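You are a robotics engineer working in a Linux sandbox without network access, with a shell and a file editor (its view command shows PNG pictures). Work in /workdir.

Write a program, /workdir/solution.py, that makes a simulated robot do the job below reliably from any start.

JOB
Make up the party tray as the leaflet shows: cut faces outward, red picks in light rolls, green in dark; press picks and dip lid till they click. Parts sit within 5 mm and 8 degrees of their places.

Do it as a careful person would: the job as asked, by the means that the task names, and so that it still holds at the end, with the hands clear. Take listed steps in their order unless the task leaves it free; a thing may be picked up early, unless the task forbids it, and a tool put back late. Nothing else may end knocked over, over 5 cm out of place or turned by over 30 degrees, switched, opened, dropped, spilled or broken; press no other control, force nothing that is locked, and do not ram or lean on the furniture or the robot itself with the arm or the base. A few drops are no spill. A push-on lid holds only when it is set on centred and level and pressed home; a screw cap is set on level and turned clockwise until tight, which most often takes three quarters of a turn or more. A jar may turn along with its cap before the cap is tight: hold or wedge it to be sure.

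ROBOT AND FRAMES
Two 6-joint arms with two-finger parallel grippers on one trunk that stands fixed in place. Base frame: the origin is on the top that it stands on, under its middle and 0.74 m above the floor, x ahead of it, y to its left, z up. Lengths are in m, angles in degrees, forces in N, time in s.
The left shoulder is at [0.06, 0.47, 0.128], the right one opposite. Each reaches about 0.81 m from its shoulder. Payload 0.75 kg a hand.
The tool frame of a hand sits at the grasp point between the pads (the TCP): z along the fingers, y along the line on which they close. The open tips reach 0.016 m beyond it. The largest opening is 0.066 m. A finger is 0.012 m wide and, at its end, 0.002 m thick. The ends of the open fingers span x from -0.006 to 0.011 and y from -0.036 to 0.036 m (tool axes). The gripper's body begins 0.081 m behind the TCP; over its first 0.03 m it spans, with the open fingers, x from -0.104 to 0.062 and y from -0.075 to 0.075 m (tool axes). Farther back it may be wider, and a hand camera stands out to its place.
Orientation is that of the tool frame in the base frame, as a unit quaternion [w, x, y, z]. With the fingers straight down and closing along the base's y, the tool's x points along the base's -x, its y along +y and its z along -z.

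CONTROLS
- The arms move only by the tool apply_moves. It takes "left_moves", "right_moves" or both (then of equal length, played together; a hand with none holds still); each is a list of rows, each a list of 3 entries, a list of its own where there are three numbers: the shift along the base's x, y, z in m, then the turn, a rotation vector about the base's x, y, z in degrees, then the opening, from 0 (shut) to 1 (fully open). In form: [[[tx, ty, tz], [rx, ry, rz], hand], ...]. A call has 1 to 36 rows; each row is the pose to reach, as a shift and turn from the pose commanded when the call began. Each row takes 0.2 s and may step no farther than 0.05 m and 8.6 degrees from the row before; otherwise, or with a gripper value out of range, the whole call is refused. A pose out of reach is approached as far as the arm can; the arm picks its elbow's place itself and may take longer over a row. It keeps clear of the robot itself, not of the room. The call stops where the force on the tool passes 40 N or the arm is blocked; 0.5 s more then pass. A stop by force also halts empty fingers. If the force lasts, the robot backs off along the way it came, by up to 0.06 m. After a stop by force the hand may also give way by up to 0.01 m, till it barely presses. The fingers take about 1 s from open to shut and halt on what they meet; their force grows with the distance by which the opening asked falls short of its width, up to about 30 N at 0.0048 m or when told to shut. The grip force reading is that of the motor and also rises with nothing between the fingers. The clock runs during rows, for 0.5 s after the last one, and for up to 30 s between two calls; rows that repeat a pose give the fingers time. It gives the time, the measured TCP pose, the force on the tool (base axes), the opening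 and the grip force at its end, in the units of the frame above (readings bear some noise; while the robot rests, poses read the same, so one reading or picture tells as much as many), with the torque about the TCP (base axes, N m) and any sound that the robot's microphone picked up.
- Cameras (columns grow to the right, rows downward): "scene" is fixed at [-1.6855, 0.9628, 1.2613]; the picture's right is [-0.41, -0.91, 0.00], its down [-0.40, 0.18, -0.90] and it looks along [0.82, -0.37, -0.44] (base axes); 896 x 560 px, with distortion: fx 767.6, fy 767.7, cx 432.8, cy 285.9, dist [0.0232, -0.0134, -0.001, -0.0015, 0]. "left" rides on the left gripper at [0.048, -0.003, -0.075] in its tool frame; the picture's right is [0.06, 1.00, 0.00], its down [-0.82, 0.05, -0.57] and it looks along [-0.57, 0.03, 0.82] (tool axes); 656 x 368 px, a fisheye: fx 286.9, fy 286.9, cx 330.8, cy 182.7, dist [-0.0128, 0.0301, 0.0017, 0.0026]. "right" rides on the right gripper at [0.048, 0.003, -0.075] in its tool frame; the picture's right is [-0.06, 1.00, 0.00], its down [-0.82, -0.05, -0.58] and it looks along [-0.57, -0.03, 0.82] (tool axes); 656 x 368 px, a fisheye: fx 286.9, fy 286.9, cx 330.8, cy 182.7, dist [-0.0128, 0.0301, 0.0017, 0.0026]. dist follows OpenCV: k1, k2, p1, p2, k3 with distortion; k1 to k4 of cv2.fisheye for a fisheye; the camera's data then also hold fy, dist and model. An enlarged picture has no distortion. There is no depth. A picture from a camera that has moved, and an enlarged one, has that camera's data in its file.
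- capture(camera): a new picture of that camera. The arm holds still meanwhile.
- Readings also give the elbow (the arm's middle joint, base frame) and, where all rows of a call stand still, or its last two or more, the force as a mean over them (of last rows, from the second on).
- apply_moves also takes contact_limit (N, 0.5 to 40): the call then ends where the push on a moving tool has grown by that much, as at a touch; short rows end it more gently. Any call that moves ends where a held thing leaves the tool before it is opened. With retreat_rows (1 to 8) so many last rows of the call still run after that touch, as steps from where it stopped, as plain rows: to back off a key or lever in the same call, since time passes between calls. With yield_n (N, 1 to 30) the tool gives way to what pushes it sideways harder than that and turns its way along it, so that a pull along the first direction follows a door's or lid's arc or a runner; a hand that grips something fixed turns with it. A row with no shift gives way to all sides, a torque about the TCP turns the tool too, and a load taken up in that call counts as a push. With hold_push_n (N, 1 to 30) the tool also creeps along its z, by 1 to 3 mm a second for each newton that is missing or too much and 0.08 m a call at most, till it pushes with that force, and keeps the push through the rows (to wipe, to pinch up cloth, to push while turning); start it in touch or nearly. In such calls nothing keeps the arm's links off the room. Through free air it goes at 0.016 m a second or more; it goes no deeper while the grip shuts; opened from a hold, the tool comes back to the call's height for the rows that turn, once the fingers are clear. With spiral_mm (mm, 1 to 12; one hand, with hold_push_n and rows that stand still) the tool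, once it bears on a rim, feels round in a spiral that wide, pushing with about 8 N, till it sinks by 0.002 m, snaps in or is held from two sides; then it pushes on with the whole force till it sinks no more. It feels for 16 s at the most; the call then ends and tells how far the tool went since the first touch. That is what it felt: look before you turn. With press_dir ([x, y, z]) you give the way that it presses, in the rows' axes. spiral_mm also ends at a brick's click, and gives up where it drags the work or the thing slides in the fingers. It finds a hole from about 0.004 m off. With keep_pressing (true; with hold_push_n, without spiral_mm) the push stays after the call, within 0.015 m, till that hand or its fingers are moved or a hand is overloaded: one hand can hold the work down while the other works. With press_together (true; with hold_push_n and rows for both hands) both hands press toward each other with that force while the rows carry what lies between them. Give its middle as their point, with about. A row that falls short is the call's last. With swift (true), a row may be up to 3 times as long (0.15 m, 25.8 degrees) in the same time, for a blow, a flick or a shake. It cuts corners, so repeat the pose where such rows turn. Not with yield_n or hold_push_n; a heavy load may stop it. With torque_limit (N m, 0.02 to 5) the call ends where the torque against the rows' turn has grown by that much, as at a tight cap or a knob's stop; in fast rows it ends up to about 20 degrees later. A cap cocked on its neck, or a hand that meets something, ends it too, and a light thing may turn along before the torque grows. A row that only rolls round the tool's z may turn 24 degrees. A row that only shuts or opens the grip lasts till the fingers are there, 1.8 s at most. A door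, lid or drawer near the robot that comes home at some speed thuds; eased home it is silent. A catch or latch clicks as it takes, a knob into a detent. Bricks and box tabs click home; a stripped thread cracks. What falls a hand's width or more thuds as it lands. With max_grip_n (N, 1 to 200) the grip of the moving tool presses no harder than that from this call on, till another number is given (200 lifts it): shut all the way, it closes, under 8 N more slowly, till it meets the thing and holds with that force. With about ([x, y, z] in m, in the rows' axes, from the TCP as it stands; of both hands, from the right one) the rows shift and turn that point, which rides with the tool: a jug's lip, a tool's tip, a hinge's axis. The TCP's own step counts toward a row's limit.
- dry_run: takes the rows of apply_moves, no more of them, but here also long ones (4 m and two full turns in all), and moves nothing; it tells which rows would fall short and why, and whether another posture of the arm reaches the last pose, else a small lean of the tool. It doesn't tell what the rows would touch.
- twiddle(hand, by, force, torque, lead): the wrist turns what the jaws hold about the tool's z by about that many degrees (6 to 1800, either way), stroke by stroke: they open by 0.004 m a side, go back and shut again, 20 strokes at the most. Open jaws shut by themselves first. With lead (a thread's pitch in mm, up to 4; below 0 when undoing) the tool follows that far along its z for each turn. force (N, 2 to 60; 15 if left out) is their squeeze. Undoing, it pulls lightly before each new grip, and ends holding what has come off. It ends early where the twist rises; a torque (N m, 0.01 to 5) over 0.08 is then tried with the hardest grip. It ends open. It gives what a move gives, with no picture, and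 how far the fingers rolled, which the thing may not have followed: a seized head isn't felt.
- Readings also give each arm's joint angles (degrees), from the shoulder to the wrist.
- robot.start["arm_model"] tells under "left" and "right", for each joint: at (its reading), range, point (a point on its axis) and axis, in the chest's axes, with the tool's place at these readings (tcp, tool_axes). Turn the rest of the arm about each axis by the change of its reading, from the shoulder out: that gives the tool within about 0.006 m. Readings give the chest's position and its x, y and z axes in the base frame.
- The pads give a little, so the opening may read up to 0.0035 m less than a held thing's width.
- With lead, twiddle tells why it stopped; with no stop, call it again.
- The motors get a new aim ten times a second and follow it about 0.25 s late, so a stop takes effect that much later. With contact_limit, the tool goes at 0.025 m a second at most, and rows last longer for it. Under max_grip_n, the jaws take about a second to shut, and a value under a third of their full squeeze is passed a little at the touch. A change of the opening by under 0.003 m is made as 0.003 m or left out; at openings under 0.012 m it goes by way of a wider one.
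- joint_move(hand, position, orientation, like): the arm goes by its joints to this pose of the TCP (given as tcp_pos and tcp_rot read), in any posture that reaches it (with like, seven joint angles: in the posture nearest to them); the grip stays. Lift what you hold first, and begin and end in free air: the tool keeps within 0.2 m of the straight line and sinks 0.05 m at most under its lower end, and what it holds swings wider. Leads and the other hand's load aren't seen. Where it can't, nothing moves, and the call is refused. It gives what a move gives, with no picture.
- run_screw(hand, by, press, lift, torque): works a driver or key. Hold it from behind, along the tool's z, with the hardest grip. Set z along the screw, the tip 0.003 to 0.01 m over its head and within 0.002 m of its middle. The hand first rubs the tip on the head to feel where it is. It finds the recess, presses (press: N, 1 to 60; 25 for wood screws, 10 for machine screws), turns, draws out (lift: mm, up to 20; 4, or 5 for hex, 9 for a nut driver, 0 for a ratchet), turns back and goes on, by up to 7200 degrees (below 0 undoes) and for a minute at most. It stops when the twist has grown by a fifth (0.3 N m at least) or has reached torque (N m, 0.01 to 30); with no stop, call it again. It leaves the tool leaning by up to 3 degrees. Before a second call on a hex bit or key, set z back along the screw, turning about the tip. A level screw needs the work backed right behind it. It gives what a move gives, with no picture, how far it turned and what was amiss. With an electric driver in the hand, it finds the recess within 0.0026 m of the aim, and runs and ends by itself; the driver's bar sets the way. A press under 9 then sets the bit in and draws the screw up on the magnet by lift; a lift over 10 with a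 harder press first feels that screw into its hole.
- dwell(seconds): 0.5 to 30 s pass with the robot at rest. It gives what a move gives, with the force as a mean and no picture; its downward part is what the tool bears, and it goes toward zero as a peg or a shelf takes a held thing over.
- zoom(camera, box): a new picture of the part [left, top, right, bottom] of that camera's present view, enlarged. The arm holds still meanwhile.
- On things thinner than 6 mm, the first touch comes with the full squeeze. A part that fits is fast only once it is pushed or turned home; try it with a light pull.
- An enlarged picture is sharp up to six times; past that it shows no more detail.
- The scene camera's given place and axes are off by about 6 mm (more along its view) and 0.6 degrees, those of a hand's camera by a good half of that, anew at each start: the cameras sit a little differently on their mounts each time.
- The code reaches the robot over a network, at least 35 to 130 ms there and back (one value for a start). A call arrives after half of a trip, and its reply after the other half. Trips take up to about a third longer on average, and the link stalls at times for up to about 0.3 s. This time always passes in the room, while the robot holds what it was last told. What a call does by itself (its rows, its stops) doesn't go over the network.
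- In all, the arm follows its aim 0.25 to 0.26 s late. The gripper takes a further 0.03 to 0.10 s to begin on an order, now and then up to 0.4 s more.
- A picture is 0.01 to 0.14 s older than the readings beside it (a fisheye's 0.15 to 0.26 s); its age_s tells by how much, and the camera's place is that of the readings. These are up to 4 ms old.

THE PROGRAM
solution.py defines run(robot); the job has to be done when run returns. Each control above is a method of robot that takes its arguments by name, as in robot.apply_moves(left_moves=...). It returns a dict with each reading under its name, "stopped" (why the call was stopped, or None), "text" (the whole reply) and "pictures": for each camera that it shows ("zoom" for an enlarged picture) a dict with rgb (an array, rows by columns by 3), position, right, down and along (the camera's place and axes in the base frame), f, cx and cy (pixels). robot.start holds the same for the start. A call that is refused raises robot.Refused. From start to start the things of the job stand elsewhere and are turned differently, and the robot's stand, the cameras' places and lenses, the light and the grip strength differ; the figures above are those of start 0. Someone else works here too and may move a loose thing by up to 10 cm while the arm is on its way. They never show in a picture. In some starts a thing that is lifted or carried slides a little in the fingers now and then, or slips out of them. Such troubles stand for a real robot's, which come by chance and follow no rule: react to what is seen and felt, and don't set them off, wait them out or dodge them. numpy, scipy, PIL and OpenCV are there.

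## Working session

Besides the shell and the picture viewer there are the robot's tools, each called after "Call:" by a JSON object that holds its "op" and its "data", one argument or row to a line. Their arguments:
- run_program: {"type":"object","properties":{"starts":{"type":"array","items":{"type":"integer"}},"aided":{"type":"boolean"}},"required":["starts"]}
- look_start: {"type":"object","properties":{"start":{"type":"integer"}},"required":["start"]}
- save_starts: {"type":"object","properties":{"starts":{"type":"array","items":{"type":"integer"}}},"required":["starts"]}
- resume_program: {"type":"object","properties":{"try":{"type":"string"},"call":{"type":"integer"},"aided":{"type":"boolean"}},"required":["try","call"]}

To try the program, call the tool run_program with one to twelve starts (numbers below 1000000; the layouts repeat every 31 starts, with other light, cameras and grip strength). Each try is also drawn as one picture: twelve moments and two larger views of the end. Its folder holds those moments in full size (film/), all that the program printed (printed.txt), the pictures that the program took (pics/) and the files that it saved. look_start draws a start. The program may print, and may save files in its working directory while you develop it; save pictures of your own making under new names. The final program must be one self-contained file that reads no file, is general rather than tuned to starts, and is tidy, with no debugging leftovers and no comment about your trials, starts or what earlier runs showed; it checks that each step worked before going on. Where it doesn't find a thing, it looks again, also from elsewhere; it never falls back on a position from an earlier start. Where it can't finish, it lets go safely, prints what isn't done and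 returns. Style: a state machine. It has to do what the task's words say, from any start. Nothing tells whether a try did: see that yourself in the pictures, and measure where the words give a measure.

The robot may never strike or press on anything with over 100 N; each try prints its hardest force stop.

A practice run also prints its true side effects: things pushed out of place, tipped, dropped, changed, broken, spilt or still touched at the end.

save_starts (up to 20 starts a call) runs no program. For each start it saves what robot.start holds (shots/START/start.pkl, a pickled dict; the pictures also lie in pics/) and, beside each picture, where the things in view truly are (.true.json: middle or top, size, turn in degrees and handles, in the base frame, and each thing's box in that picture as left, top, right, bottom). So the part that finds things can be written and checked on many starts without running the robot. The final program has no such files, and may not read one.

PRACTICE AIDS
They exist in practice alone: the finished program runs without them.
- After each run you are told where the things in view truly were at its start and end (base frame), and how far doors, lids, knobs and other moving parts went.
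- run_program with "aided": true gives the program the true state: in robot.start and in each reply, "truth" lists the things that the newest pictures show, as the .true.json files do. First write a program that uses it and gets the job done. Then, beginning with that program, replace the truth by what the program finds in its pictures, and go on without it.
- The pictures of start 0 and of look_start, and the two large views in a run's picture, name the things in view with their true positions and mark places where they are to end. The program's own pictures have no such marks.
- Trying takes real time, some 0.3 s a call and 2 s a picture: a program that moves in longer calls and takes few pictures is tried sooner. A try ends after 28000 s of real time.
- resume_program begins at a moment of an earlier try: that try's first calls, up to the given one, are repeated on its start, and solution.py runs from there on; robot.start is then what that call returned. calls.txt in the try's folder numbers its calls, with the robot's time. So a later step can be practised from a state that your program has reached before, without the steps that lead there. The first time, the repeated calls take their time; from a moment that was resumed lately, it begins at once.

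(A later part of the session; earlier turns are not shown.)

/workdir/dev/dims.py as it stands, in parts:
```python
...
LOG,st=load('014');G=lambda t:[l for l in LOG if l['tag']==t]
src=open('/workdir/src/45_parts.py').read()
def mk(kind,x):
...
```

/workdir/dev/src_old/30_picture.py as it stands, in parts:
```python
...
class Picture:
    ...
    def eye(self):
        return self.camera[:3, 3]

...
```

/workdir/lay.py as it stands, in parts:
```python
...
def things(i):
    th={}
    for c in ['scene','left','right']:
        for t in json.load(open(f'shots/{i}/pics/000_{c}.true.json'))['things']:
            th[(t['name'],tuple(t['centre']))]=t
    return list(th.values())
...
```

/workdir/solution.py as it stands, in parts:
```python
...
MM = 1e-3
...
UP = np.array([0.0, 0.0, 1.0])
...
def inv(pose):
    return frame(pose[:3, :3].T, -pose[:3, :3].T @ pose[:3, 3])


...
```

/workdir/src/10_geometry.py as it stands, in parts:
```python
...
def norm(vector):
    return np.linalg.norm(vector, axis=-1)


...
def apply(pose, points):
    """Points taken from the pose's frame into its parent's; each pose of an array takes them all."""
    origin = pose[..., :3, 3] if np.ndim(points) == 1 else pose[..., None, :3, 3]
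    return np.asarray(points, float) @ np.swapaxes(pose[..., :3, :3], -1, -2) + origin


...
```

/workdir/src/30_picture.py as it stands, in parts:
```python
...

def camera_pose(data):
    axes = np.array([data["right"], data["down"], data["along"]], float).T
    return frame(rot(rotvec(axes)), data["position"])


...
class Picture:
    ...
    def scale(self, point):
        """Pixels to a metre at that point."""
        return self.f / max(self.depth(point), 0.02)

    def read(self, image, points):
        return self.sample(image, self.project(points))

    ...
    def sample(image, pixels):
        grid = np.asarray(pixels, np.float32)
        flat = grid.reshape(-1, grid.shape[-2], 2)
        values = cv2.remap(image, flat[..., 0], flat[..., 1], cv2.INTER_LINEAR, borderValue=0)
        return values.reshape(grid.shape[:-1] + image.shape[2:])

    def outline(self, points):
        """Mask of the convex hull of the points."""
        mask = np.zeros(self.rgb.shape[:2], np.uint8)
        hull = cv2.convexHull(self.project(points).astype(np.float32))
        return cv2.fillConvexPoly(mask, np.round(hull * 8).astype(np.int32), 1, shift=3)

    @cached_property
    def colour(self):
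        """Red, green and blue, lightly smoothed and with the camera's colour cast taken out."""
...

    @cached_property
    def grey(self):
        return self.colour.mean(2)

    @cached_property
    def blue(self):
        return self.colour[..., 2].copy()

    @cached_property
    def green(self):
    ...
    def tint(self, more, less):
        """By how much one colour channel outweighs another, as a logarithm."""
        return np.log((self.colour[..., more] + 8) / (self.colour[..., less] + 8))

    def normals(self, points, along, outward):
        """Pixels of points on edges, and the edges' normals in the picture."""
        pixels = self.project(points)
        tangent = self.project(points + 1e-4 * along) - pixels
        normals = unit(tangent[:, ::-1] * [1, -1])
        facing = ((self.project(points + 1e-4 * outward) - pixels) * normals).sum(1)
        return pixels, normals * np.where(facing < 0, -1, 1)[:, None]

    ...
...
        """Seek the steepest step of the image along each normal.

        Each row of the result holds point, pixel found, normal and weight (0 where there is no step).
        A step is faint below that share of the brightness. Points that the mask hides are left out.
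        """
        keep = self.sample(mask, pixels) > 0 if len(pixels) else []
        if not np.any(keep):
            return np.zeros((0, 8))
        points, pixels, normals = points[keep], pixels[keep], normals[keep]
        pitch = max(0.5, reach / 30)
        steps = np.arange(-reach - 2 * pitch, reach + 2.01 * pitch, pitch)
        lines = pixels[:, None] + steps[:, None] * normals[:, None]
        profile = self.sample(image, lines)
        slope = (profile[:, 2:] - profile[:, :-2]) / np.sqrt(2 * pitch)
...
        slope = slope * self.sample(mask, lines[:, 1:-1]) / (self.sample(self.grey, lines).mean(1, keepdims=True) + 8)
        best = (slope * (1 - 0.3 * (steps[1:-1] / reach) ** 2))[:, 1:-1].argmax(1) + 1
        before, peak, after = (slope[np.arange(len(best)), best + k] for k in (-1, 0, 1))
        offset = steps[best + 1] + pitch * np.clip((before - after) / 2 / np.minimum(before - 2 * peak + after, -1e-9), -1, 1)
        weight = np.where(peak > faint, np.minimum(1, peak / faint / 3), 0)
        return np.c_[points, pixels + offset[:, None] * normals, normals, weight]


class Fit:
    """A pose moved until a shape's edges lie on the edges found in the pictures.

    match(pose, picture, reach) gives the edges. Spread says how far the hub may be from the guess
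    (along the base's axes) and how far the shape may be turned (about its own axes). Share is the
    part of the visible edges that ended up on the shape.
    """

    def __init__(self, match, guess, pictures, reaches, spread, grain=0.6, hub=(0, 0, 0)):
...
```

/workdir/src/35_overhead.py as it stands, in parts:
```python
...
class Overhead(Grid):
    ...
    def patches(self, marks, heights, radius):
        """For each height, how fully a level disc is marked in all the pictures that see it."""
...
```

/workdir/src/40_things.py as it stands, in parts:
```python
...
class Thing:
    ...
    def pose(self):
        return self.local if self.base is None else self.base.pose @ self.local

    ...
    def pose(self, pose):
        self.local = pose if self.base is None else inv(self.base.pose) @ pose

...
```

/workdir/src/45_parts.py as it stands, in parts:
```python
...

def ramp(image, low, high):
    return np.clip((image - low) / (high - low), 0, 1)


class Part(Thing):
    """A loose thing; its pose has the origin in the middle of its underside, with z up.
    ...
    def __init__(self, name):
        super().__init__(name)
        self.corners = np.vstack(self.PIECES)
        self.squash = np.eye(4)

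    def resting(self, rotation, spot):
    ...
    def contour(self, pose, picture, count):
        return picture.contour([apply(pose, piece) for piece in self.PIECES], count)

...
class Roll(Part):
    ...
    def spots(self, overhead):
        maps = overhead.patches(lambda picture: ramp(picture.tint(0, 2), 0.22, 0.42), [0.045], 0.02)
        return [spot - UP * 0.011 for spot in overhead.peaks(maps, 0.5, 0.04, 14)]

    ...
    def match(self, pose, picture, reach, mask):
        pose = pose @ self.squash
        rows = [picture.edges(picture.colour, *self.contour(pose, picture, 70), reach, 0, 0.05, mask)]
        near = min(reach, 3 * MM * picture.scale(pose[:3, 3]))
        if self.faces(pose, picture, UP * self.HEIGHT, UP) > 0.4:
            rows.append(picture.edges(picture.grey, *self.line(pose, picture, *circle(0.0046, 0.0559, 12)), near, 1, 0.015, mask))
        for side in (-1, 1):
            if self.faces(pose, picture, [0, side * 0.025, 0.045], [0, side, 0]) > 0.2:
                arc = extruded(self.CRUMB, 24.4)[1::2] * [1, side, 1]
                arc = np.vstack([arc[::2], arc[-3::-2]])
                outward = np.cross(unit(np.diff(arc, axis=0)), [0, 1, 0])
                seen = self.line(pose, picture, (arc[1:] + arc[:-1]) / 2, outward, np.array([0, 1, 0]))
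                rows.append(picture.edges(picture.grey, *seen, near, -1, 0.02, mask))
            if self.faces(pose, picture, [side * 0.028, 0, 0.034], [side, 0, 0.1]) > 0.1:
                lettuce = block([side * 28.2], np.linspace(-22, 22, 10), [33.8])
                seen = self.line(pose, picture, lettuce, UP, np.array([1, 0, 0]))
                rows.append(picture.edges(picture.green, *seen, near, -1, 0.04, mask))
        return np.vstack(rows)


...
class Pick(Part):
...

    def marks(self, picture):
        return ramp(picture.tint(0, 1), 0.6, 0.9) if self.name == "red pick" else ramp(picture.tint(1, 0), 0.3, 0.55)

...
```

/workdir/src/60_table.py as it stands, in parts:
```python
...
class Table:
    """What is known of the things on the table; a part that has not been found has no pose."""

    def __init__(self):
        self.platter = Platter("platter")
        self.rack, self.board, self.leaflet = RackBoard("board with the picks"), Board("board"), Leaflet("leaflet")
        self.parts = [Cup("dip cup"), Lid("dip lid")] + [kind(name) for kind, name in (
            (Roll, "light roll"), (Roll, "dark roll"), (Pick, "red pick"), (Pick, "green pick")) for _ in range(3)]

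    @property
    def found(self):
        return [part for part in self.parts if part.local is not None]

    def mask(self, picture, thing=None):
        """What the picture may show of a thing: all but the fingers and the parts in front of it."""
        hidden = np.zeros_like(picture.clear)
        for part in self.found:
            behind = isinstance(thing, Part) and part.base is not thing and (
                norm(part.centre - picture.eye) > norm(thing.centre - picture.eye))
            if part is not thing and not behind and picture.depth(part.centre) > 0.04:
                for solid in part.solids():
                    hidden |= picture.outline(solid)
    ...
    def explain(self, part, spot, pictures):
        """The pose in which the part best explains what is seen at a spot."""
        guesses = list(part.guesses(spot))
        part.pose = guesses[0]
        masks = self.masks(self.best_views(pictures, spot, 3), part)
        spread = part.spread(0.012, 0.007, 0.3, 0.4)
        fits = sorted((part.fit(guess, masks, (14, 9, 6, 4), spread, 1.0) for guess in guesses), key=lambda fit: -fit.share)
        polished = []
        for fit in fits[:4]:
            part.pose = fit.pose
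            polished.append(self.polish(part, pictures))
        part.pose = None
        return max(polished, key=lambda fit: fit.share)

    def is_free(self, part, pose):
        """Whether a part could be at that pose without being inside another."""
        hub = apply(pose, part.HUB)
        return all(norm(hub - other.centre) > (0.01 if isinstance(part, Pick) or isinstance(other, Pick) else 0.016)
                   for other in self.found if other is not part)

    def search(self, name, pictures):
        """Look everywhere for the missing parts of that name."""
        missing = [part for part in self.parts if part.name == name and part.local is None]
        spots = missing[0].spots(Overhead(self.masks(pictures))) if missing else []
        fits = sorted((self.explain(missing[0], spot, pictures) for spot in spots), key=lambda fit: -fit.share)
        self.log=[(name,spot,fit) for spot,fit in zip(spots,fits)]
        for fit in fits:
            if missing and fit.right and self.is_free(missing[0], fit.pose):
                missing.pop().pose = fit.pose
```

View /workdir/v/a.png

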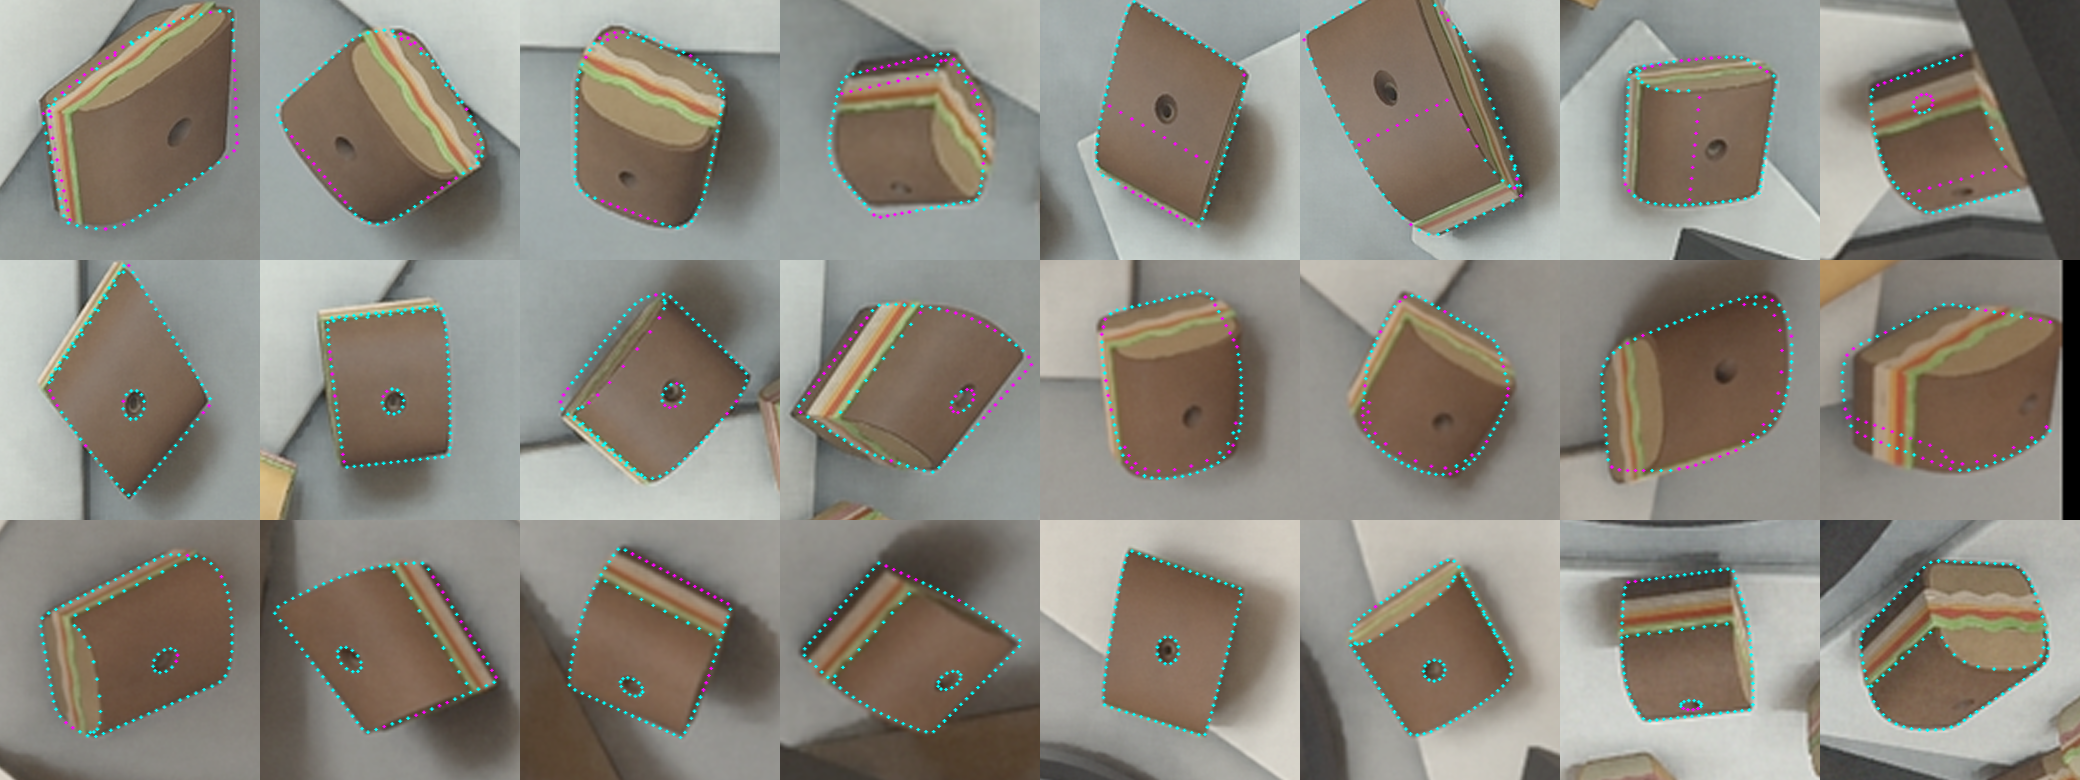

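```bash
cd /workdir && python3 - <<'E'
s=open('src/30_picture.py').read()
old=s[s.index("        weight = np.where(peak > faint"):s.index("class Fit:")]
new='''        found = pixels + offset[:, None] * normals
        cross = self.sample(image, found[:, None] + 1.5 * np.stack([normals, -normals, *(normals[:, ::-1] * [[[1, -1]], [[-1, 1]]])], 1))
        across, along = (norm((cross[:, k] - cross[:, k + 1]).reshape(len(found), -1)) for k in (0, 2))
        weight = np.where((peak > faint) & (along < 0.7 * across), np.minimum(1, peak / faint / 3), 0)
        return np.c_[points, found, normals, weight]


'''
s=s.replace(old,new)
s=s.replace('''    @cached_property
    def clear(self):''','''    @cached_property
    def warm(self):
        """Bright where bread or filling is seen, dark on the grey and white things."""
        return 100 * ramp(np.maximum(self.tint(0, 2), self.tint(1, 2)), 0.15, 0.4)

    @cached_property
    def clear(self):''')
s=s.replace('''def camera_pose(data):''','''def ramp(image, low, high):
    return np.clip((image - low) / (high - low), 0, 1)


def camera_pose(data):''')
open('src/30_picture.py','w').write(s)
s=open('src/45_parts.py').read()
s=s.replace('''def ramp(image, low, high):
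    return np.clip((image - low) / (high - low), 0, 1)


''','')
s=s.replace('''        rows = [picture.edges(picture.colour, *self.contour(pose, picture, 70), reach, 0, 0.05, mask)]
        near = min(reach, 3 * MM * picture.scale(pose[:3, 3]))
''','''        near = min(reach, 4 * MM * picture.scale(pose[:3, 3]))
        image, sign = (picture.warm, -1) if reach > near else (picture.colour, 0)
        rows = [picture.edges(image, *self.contour(pose, picture, 70), reach, sign, 0.05, mask)]
''')
s=s.replace("rows.append(picture.edges(picture.green, *seen, near, -1, 0.04, mask))","rows.append(picture.edges(picture.green, *seen, reach, -1, 0.04, mask))")
s=s.replace("maps = overhead.patches(lambda picture: ramp(picture.tint(0, 2), 0.22, 0.42), [0.045], 0.02)","maps = overhead.patches(lambda picture: ramp(picture.tint(0, 2), 0.22, 0.42), [0.04], 0.022)").replace("spot - UP * 0.011 for","spot - UP * 0.006 for")
s=s.replace('''        self.squash = np.eye(4)
''','''        self.planes = ConvexHull(self.body).equations
        self.squash = np.eye(4)

    @property
    def body(self):
        """Corners of the part, without anything that sticks into other things."""
        return self.corners

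    def contains(self, points):
        """Whether any of the points lies well inside the part."""
        return (apply(inv(self.pose), points) @ self.planes[:, :3].T + self.planes[:, 3]).max(1).min() < -4 * MM
''')
s=s.replace('''    def marks(self, picture):''','''    @property
    def body(self):
        return self.PIECES[0]

    def marks(self, picture):''')
open('src/45_parts.py','w').write(s)
s=open('src/60_table.py').read()
a=s.index('        hub = apply(pose, part.HUB)');b=s.index('    def search')
s=s[:a]+'''        points = apply(pose, np.vstack([part.body, part.HUB]))
        return not any(other.contains(points) for other in self.found if other is not part)

'''+s[b:]
s=s.replace("(14, 9, 6, 4), spread","(20, 14, 9, 6, 4), spread")
s=s.replace("        fits = sorted((self.explain","        spots = [spot for spot in spots if not any(other.contains([spot]) for other in self.found)]\n        fits = sorted((self.explain")
open('src/60_table.py','w').write(s)
E
python3 dev/t3.py 0 8
```

```text
START 0 3.3 [ 325.1 -332.2    3.8]
red pick 3.0 s [(0.86, 171, 1, 1), (0.85, 181, 1, 2), (0.83, 176, 1, 2), (0.57, 164, 1, 87), (0.53, 154, 0, 85), (0.45, 141, 0, 58)]
green pick 4.1 s [(0.86, 151, 1, 3), (0.82, 164, 1, 4), (0.75, 151, 1, 6), (0.65, 151, 1, 93), (0.65, 128, 1, 99), (0.58, 145, 0, 62), (0.42, 89, 0, 19), (0.39, 118, 0, 73)]
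light roll 11.1 s [(0.97, 364, 1, 0), (0.9, 365, 0, 1), (0.85, 283, 1, 2), (0.85, 322, 0, 13), (0.84, 328, 1, 1), (0.8, 322, 0, 17), (0.56, 176, 1, 84), (0.5, 133, 0, 171), (0.49, 127, 0, 86), (0.49, 132, 0, 170), (0.46, 134, 0, 106), (0.43, 117, 0, 80), (0.38, 128, 0, 9), (0.21, 39, 0, 156)]
dark roll 11.6 s [(0.9, 365, 1, 1), (0.85, 322, 1, 13), (0.8, 322, 1, 17), (0.56, 176, 0, 84), (0.5, 133, 0, 171), (0.49, 127, 0, 86), (0.49, 132, 0, 170), (0.46, 134, 0, 106), (0.43, 117, 0, 80), (0.38, 128, 0, 9), (0.36, 109, 0, 102), (0.32, 71, 0, 72), (0.32, 130, 0, 6), (0.21, 39, 0, 156)]
dip cup 1.4 s [(0.94, 58, 1, 78), (0.92, 281, 1, 0), (0.71, 123, 1, 67), (0.7, 57, 1, 69)]
dip lid 0.8 s [(0.99, 91, 1, 11), (0.97, 119, 1, 9), (0.93, 111, 1, 6), (0.86, 138, 1, 6), (0.84, 103, 1, 12)]
    dip cup 0.92 [ 3.  -1.5 -0.8] 0 0  0
    dip lid 0.86 at [0.26  0.419 0.003] 7
    light roll 0.84 [ 0.4  0.9 -2.1] 1 0 1.9 [0.68 0.44]
    light roll 0.85 [-2.6 -0.7 -0.2] 2 0 -0.3 [0.68 0.42]
    light roll 0.97 [-1.2 -1.5 -0.2] 0 0 0.4 [0.65 0.41]
    dark roll 0.8 [-2.4  2.   1.7] 17 16 -0.3 [0.49 0.21]
    dark roll 0.81 [-1.2  0.7 -1.4] 12 12 1.1 [0.49 0.2 ]
    dark roll 0.9 [-2.1 -0.6 -0.2] 1 0 -0.2 [0.43 0.17]
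    red pick 0.83 at [ 0.443 -0.346  0.048] 2
    red pick 0.86 [3.7 2.5 1.6] 2 2  0
    red pick 0.86 [ 2.3  0.3 -0.4] 1 2  0
    green pick 0.76 [11.1  3.2 -6.6] 6 2  0
    green pick 0.85 [3.6 2.9 2.7] 4 2  0
    green pick 0.86 [3.9 1.  2.8] 3 2  0
START 8 3.2 [ 359.4 -313.4   -0.2]
red pick 3.9 s [(0.93, 197, 1, 3), (0.92, 197, 1, 3), (0.85, 170, 1, 3), (0.57, 119, 1, 4), (0.52, 156, 0, 70), (0.52, 158, 0, 58), (0.47, 127, 0, 69), (0.4, 110, 0, 49)]
green pick 3.9 s [(0.91, 197, 1, 3), (0.89, 186, 1, 3), (0.75, 157, 1, 4), (0.64, 96, 1, 91), (0.61, 131, 1, 89), (0.58, 138, 1, 94), (0.51, 103, 0, 15), (0.39, 113, 0, 94)]
light roll 11.3 s [(0.95, 353, 0, 1), (0.92, 351, 1, 0), (0.91, 274, 1, 14), (0.9, 361, 0, 19), (0.89, 307, 1, 1), (0.83, 317, 0, 2), (0.61, 218, 0, 88), (0.54, 134, 0, 88), (0.48, 153, 0, 13), (0.47, 120, 0, 84), (0.47, 125, 0, 86), (0.43, 114, 0, 166), (0.27, 25, 0, 91), (0.23, 85, 0, 92)]
dark roll 11.2 s [(0.95, 353, 1, 1), (0.9, 361, 1, 19), (0.83, 317, 1, 2), (0.61, 218, 1, 88), (0.54, 134, 0, 88), (0.48, 153, 0, 13), (0.47, 120, 0, 84), (0.47, 125, 0, 86), (0.43, 114, 0, 166), (0.41, 67, 0, 108), (0.41, 75, 0, 80), (0.4, 152, 0, 11), (0.27, 25, 0, 91), (0.23, 85, 0, 92)]
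dip cup 0.9 s [(0.74, 56, 1, 84), (0.58, 195, 1, 63)]
dip lid 0.7 s [(0.99, 128, 1, 4), (0.84, 92, 1, 14), (0.77, 101, 1, 34), (0.69, 221, 1, 21)]
   MISSING dip cup
    dip lid 0.86 at [0.388 0.219 0.002] 15
    light roll 0.89 [-0.1  0.6 -1.4] 1 0 -0.6 [0.65 0.41]
    light roll 0.91 [ 0.1  1.  -0.7] 14 14 -0.5 [0.7  0.44]
    light roll 0.92 [-0.6  1.2 -0.3] 0 0 0.0 [0.71 0.45]
    dark roll 0.83 [ 0.6 -0.2 -0.2] 2 0 -0.3 [0.52 0.22]
    dark roll 0.9 [-0.   0.9  0.2] 20 21 0.2 [0.57 0.25]
    dark roll 0.96 [ 0.5  1.1 -1.3] 1 0 -0.1 [0.46 0.2 ]
    red pick 0.77 [1.9 0.7 0.7] 5 2  0
    red pick 0.91 [-2.2  2.4  3.1] 3 2  0
    red pick 0.94 [-0.6  0.2  2.4] 3 2  0
    green pick 0.78 [1.1 1.5 0.1] 4 2  0
    green pick 0.89 [0.5 0.9 2.5] 3 2  0
    green pick 0.91 [-2.   2.3  3.7] 3 2  0
```

```bash
cd /workdir && cat build.sh && wc -l src/*.py dev/*.py
```

```text
#!/bin/bash
cd /workdir
if [ -n "$1" ]; then cat src/[0-9]*.py dev/devhooks.py "$@" > solution.py; else cat src/[0-9]*.py > solution.py; fi
python3 -m py_compile solution.py
   156 src/10_geometry.py
    65 src/20_kinematics.py
   193 src/30_picture.py
    84 src/35_overhead.py
   135 src/40_things.py
   158 src/45_parts.py
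   134 src/50_arm.py
    83 src/55_calibration.py
    83 src/60_table.py
    97 dev/45_old.py
    40 dev/base0.py
    29 dev/boot.py
    24 dev/cal.py
    27 dev/cal2.py
    18 dev/cal3.py
    30 dev/common.py
    33 dev/design.py
    40 dev/devhooks.py
    31 dev/dims.py
    21 dev/e1.py
    32 dev/e2.py
    28 dev/e3.py
    14 dev/e4.py
    14 dev/e5.py
    35 dev/e6.py
    20 dev/e7.py
    10 dev/e8.py
    12 dev/e9.py
    41 dev/kin0.py
    45 dev/lib.py
    21 dev/m1.py
    26 dev/m2.py
    22 dev/m3.py
    17 dev/m4.py
    45 dev/mech.py
    15 dev/mont.py
    52 dev/plat.py
    13 dev/show.py
    11 dev/t1.py
     4 dev/t2.py
    14 dev/t3.py
    16 dev/t4.py
  1988 total
```

```bash
cd /workdir && cat src/10_geometry.py src/20_kinematics.py src/30_picture.py
```

```text
"""Make up the party tray: dip, lid, light rolls, dark rolls, red picks, green picks.

The hand cameras survey the table and calibrate the arms against the platter. Every part is then
found by fitting its shape to the edges in the pictures, looked at again before it is gripped,
lined up over its place by sight and checked once it has been let go. Lengths are in metres and
angles in radians unless a factor MM or DEG says otherwise.
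"""

import time
from collections import Counter, namedtuple
from enum import Enum, auto
from functools import cached_property
from itertools import product

import cv2
import numpy as np
from scipy.optimize import least_squares
from scipy.spatial import ConvexHull
from scipy.spatial.transform import Rotation

MM = 1e-3
DEG = np.pi / 180
UP = np.array([0.0, 0.0, 1.0])


class Trouble(Exception):
    """A step did not work out; the text says what was seen or felt."""


# ---------------------------------------------------------------- geometry

def about(axis, angle):
    """Rotation matrices about the x, y or z axis, for an angle or an array of angles."""
    matrix = np.zeros(np.shape(angle) + (3, 3))
    a, b = (axis + 1) % 3, (axis + 2) % 3
    matrix[..., axis, axis] = 1
    matrix[..., a, a] = matrix[..., b, b] = np.cos(angle)
    matrix[..., b, a] = np.sin(angle)
    matrix[..., a, b] = -np.sin(angle)
    return matrix


def rx(angle):
    return about(0, angle)


def ry(angle):
    return about(1, angle)


def rz(angle):
    return about(2, angle)


def rot(vector):
    return cv2.Rodrigues(np.array(vector, float))[0]


def rotvec(matrix):
    return Rotation.from_matrix(matrix).as_rotvec()


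def norm(vector):
    return np.linalg.norm(vector, axis=-1)


def unit(vector):
    return np.asarray(vector, float) / (norm(vector)[..., None] + 1e-12)


def frame(rotation=np.eye(3), position=(0, 0, 0)):
    """A 4 x 4 pose, or an array of them."""
    pose = np.zeros(np.broadcast_shapes(np.shape(rotation)[:-2], np.shape(position)[:-1]) + (4, 4))
    pose[..., :3, :3], pose[..., :3, 3], pose[..., 3, 3] = rotation, position, 1
    return pose


def inv(pose):
    return np.linalg.inv(pose)


def apply(pose, points):
    """Points taken from the pose's frame into its parent's; each pose of an array takes them all."""
    origin = pose[..., :3, 3] if np.ndim(points) == 1 else pose[..., None, :3, 3]
    return np.asarray(points, float) @ np.swapaxes(pose[..., :3, :3], -1, -2) + origin


def shifted(pose, shift):
    return frame(pose[..., :3, :3], pose[..., :3, 3] + shift)


def backed(pose, distance):
    """A tool pose drawn back along the fingers."""
    return shifted(pose, -distance * pose[..., :3, 2])


def nudged(pose, step):
    """The pose shifted by step[:3] and turned about its own origin by step[3:]."""
    return frame(rot(step[3:6]) @ pose[:3, :3], pose[:3, 3] + step[:3])


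def between(a, b):
    """The step that nudges pose a into pose b."""
    return np.r_[b[:3, 3] - a[:3, 3], rotvec(b[:3, :3] @ a[:3, :3].T)]


def heading(vector):
    return np.arctan2(vector[..., 1], vector[..., 0])


def tilt_of(pose):
    return np.arccos(np.clip(pose[..., 2, 2], -1, 1))


def downward(yaw, lean=0.0):
    """Fingers down, camera facing along yaw, fingertips swung that way by lean."""
    return rz(yaw) @ ry(np.pi - lean)


def turns(count):
    return np.arange(count) * 2 * np.pi / count


def lattice(*axes):
    """All combinations of the values given for each coordinate."""
    return np.stack(np.meshgrid(*axes, indexing="ij"), -1).reshape(-1, len(axes)).astype(float)


def circle(radius, height=0.0, count=48):
    """Points on a level circle, and the outward direction at each."""
    outward = rz(turns(count))[:, :, 0]
    return outward * radius + UP * height, outward


def rectangle(half_x, half_y, middle, rotation=np.eye(3)):
    """Points on the sides of a rectangle, and the outward direction at each."""
    ends, sides = (np.linspace(-0.9, 0.9, int(half / 0.01) + 1) for half in (half_y, half_x))
    points = np.vstack([lattice([-1, 1], ends, [0]), lattice(sides, [-1, 1], [0])])
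    return (points * [half_x, half_y, 0]) @ rotation.T + middle, np.trunc(points) @ rotation.T


def block(*spans):
    """Corners of a box from its spans in mm."""
    return lattice(*spans) * MM


def turned(*profile):
    """Corners of a round, convex piece from (radius, height) pairs in mm."""
    return np.vstack([circle(radius * MM, height * MM, 32)[0] for radius, height in profile])


def extruded(profile, half_length):
    """Corners of a piece from one half of its section, (x, z) in mm, drawn out along y."""
    return np.array([(sx * x, sy * half_length, z) for x, z in profile for sx in (-1, 1) for sy in (-1, 1)]) * MM


# -------------------------------------------------------------- kinematics

class Linkage:
    """Six joints: waist, shoulder, elbow, forearm roll, wrist pitch, wrist roll."""

    LOW = np.array([-150, -60, 27, -100, 18, -166]) * DEG
    HIGH = np.array([150, 64, 165, 100, 119, 166]) * DEG
    STIFFNESS = np.array([150, 250, 280, 70, 130, 30])

    def __init__(self, start, side):
        model = start["arm_model"][side]
        point = np.array(model["point"])
        self.signs = np.array([-1, 1, 1, -1, 1, -1]) if side == "left" else np.ones(6)
        q = self.angles(model["at"])
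        self.shoulder = point[1] + np.array(start["chest position"])
        self.upper = (rz(q[0]) @ ry(q[1])).T @ (point[3] - point[1]) * [1, 0, 1]
        self.fore = norm(point[5] - point[3])
        self.hand = norm(np.array(model["tcp"]) - point[5])

    def angles(self, reading):
        return np.array(reading)[[0, 1, 3, 4, 5, 6]] * self.signs * DEG

    def chain(self, q):
        """Tool pose, a point on each joint's axis, and the axes."""
        waist = rz(q[0])
        arm = waist @ ry(q[1])
        elbow = self.shoulder + arm @ self.upper
        fore = arm @ ry(q[2])
        wrist = elbow + fore[:, 2] * self.fore
        rolled = fore @ rz(q[3])
        hand = rolled @ ry(q[4])
        pose = frame(hand @ rz(q[5]), wrist + hand[:, 2] * self.hand)
        points = np.array([self.shoulder, self.shoulder, elbow, wrist, wrist, wrist])
        return pose, points, np.array([UP, waist[:, 1], waist[:, 1], fore[:, 2], rolled[:, 1], hand[:, 2]])

    def forward(self, q):
        return self.chain(q)[0]

    def jacobian(self, q, point=(0, 0, 0)):
        pose, points, axes = self.chain(q)
        return np.vstack([np.cross(axes, apply(pose, point) - points).T, axes.T])

    def inverse(self, pose):
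        """Joint angles for a pose or an array of poses; one out of reach leaves the elbow straight."""
        wrist = pose[..., :3, 3] - self.hand * pose[..., :3, 2] - self.shoulder
        upper, crook = norm(self.upper), np.arctan2(self.upper[0], self.upper[2])
        cosine = np.clip((norm(wrist) ** 2 - upper ** 2 - self.fore ** 2) / (2 * upper * self.fore), -1, 1)
        bend, waist = np.arccos(cosine), heading(wrist)
        lift = (np.arctan2(norm(wrist[..., :2]), wrist[..., 2]) - crook
                - np.arctan2(self.fore * np.sin(bend), upper + self.fore * cosine))
        w = ry(-lift - bend - crook) @ rz(-waist) @ pose[..., :3, :3]
        return np.stack([waist, lift, bend + crook, heading(w[..., 2]), tilt_of(w),
                         np.arctan2(w[..., 2, 1], -w[..., 2, 0])], -1)

    def sag_and_stick(self, q):
        """How far each motor's aim leads it at rest, and the half width of its dead band."""
        pose, points, axes = self.chain(q)
        moment = (0.4 * (points[2] - points[1]) + 0.3 * (points[2] + points[3] - 2 * points[1])
                  + 0.9 * (apply(pose, [-0.01, 0, -0.11]) - points[1]))
        load = -9.81 * np.cross(moment, UP) @ axes[1]
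        sag = np.array([0, -0.06 - 0.155 * load, -0.5, 0, -0.08, 0])
        stick = np.array([0.13, 0.2 + 0.085 * abs(load), 0.3, 0.15, 0.17, 0.15])
        return sag * DEG, stick * DEG


# ---------------------------------------------------------------- pictures

def ramp(image, low, high):
    return np.clip((image - low) / (high - low), 0, 1)


def camera_pose(data):
    axes = np.array([data["right"], data["down"], data["along"]], float).T
    return frame(rot(rotvec(axes)), data["position"])


def finger_points(points, width, side):
    """Points of a finger, given in mm from its pad, in the tool frame."""
    return (np.array(points, float) * MM + [0, width / 2, 0]) * [1, side, 1]


class Picture:
    """An undistorted picture from a hand camera, with the hand's state when it was taken."""

    FINGER = (((-1.5, 0, 16.5), (9.2, 0, 16.5), (9.2, 0.5, 15), (-22, 5.7, -45), (19, 17.5, -28), (19, 3, -28)),
              ((19, 3, -28), (19, 70, -28), (-22, 5.7, -45), (25, 3, -50), (25, 70, -50), (-28, 7, -60)))

    def __init__(self, arm, rgb, f, centre):
        self.arm, self.q, self.width = arm, arm.q, arm.width
        self.rgb, self.f, self.centre = np.ascontiguousarray(rgb), f, np.array(centre)
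        self.register()

    def register(self):
        """Place the picture by the arm's present calibration."""
        self.tool = self.arm.pose_at(self.q)
        self.camera = self.tool @ self.arm.mount
        self.eye = self.camera[:3, 3]

    def depth(self, points):
        return (points - self.eye) @ self.camera[:3, 2]

    def project(self, points):
        seen = (np.asarray(points) - self.eye) @ self.camera[:3, :3]
        return np.clip(seen[..., :2] / np.maximum(seen[..., 2:], 1e-3) * self.f + self.centre, -9000, 9000)

    def scale(self, point):
        """Pixels to a metre at that point."""
        return self.f / max(self.depth(point), 0.02)

    def read(self, image, points):
        return self.sample(image, self.project(points))

    @staticmethod
    def sample(image, pixels):
        grid = np.asarray(pixels, np.float32)
        flat = grid.reshape(-1, grid.shape[-2], 2)
        values = cv2.remap(image, flat[..., 0], flat[..., 1], cv2.INTER_LINEAR, borderValue=0)
        return values.reshape(grid.shape[:-1] + image.shape[2:])

    def outline(self, points):
        """Mask of the convex hull of the points."""
        mask = np.zeros(self.rgb.shape[:2], np.uint8)
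        hull = cv2.convexHull(self.project(points).astype(np.float32))
        return cv2.fillConvexPoly(mask, np.round(hull * 8).astype(np.int32), 1, shift=3)

    @cached_property
    def colour(self):
        """Red, green and blue, lightly smoothed and with the camera's colour cast taken out."""
        return cv2.GaussianBlur(self.rgb.astype(np.float32), (0, 0), 0.7) * self.arm.balance

    @cached_property
    def grey(self):
        return self.colour.mean(2)

    @cached_property
    def blue(self):
        return self.colour[..., 2].copy()

    @cached_property
    def green(self):
        return self.colour[..., 1] - self.colour[..., 0]

    @cached_property
    def warm(self):
        """Bright where bread or filling is seen, dark on the grey and white things."""
        return 100 * ramp(np.maximum(self.tint(0, 2), self.tint(1, 2)), 0.15, 0.4)

    @cached_property
    def clear(self):
        """Mask of what the fingers leave in view."""
        hidden = sum(self.outline(apply(self.tool, finger_points(part, self.width, side)))
                     for part in self.FINGER for side in (-1, 1))
        hidden[[0, -1]] = hidden[:, [0, -1]] = 1
        grow = 2 * int(self.f / 90) + 1
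        return (cv2.dilate(hidden, np.ones((grow, grow), np.uint8)) == 0).astype(np.uint8)

    def tint(self, more, less):
        """By how much one colour channel outweighs another, as a logarithm."""
        return np.log((self.colour[..., more] + 8) / (self.colour[..., less] + 8))

    def normals(self, points, along, outward):
        """Pixels of points on edges, and the edges' normals in the picture."""
        pixels = self.project(points)
        tangent = self.project(points + 1e-4 * along) - pixels
        normals = unit(tangent[:, ::-1] * [1, -1])
        facing = ((self.project(points + 1e-4 * outward) - pixels) * normals).sum(1)
        return pixels, normals * np.where(facing < 0, -1, 1)[:, None]

    def contour(self, pieces, count):
        """Points, pixels and normals along the outer contour of convex pieces."""
        rings = [piece[cv2.convexHull(self.project(piece).astype(np.float32), returnPoints=False)[:, 0]] for piece in pieces]
        corners = [self.project(ring) for ring in rings]
        sides = [np.roll(ring, -1, 0) - ring for ring in corners]
        outwards = [unit(side[:, ::-1] * [1, -1]) for side in sides]
        pitch = max(norm(side).sum() for side in sides) / count + 1e-6
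        rows = []
        for k, ring in enumerate(rings):
            length = np.r_[0, np.cumsum(norm(sides[k]))]
            at = np.interp(np.arange(pitch / 2, length[-1], pitch), length, np.arange(len(length)))
            index = at.astype(int)
            points = ring[index] + (np.roll(ring, -1, 0) - ring)[index] * (at - index)[:, None]
            pixels = self.project(points)
            outer = np.ones(len(at), bool)
            for other in set(range(len(rings))) - {k}:
                outer &= ((pixels[:, None] - corners[other]) * outwards[other]).sum(2).max(1) > 0
            rows.append(np.c_[points, pixels, outwards[k][index]][outer])
        return np.hsplit(np.vstack(rows), [3, 5])

    def edges(self, image, points, pixels, normals, reach, sign, faint, mask):
        """Seek the steepest step of the image along each normal.

        Each row of the result holds point, pixel found, normal and weight (0 where there is no step).
        A step is faint below that share of the brightness. Points that the mask hides are left out.
        """
        keep = self.sample(mask, pixels) > 0 if len(pixels) else []
        if not np.any(keep):
            return np.zeros((0, 8))
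        points, pixels, normals = points[keep], pixels[keep], normals[keep]
        pitch = max(0.5, reach / 30)
        steps = np.arange(-reach - 2 * pitch, reach + 2.01 * pitch, pitch)
        lines = pixels[:, None] + steps[:, None] * normals[:, None]
        profile = self.sample(image, lines)
        slope = (profile[:, 2:] - profile[:, :-2]) / np.sqrt(2 * pitch)
        slope = norm(slope) if slope.ndim == 3 else slope * sign if sign else np.abs(slope)
        slope = slope * self.sample(mask, lines[:, 1:-1]) / (self.sample(self.grey, lines).mean(1, keepdims=True) + 8)
        best = (slope * (1 - 0.3 * (steps[1:-1] / reach) ** 2))[:, 1:-1].argmax(1) + 1
        before, peak, after = (slope[np.arange(len(best)), best + k] for k in (-1, 0, 1))
        offset = steps[best + 1] + pitch * np.clip((before - after) / 2 / np.minimum(before - 2 * peak + after, -1e-9), -1, 1)
        found = pixels + offset[:, None] * normals
        cross = self.sample(image, found[:, None] + 1.5 * np.stack([normals, -normals, *(normals[:, ::-1] * [[[1, -1]], [[-1, 1]]])], 1))
        across, along = (norm((cross[:, k] - cross[:, k + 1]).reshape(len(found), -1)) for k in (0, 2))
        weight = np.where((peak > faint) & (along < 0.7 * across), np.minimum(1, peak / faint / 3), 0)
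        return np.c_[points, found, normals, weight]


class Fit:
    """A pose moved until a shape's edges lie on the edges found in the pictures.

    match(pose, picture, reach) gives the edges. Spread says how far the hub may be from the guess
    (along the base's axes) and how far the shape may be turned (about its own axes). Share is the
    part of the visible edges that ended up on the shape.
    """

    def __init__(self, match, guess, pictures, reaches, spread, grain=0.6, hub=(0, 0, 0)):
        hub = frame(position=hub)
        pose = guess = guess @ hub
        whiten = np.diag(1 / np.array(spread, float))
        whiten[3:, 3:] = whiten[3:, 3:] @ guess[:3, :3].T
        prior = whiten.T @ whiten
        self.count = self.share = 0
        for reach in reaches if pictures else ():
            found = [(picture, match(pose @ inv(hub), picture, reach * picture.f / 380)) for picture in pictures]
            found = [(picture, apply(inv(pose), rows[:, :3]), rows[:, 3:5], rows[:, 5:7], rows[:, 7])
                     for picture, rows in found]
            weight = np.concatenate([item[4] for item in found])
            tolerance = max(grain, reach / 6)
            for _ in range(4):
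                misfit, slopes = self.linearised(pose, found)
                trust = weight / (1 + (misfit / tolerance) ** 2) / (3 * tolerance) ** 2
                gradient = slopes.T @ (trust * misfit) + prior @ between(guess, pose)
                pose = nudged(pose, -np.linalg.solve(slopes.T @ (slopes * trust[:, None]) + prior, gradient))
            self.count = int(np.sum((weight > 0) & (np.abs(misfit) < 2 * grain)))
            self.share = self.count / max(len(weight), 25)
        self.pose = pose @ inv(hub)

    @staticmethod
    def linearised(pose, found):
        misfits, slopes = [], []
        for picture, points, pixels, normals, _ in found:
            points = apply(pose, points)
            flat = (picture.project(points) - picture.centre) / picture.f
            zoom = picture.f / np.maximum(picture.depth(points), 1e-3)
            pull = np.c_[normals, -(normals * flat).sum(1)] @ picture.camera[:3, :3].T * zoom[:, None]
            misfits.append(((flat * picture.f + picture.centre - pixels) * normals).sum(1))
            slopes.append(np.c_[pull, np.cross(points - pose[:3, 3], pull)])
        return np.concatenate(misfits), np.vstack(slopes)
```

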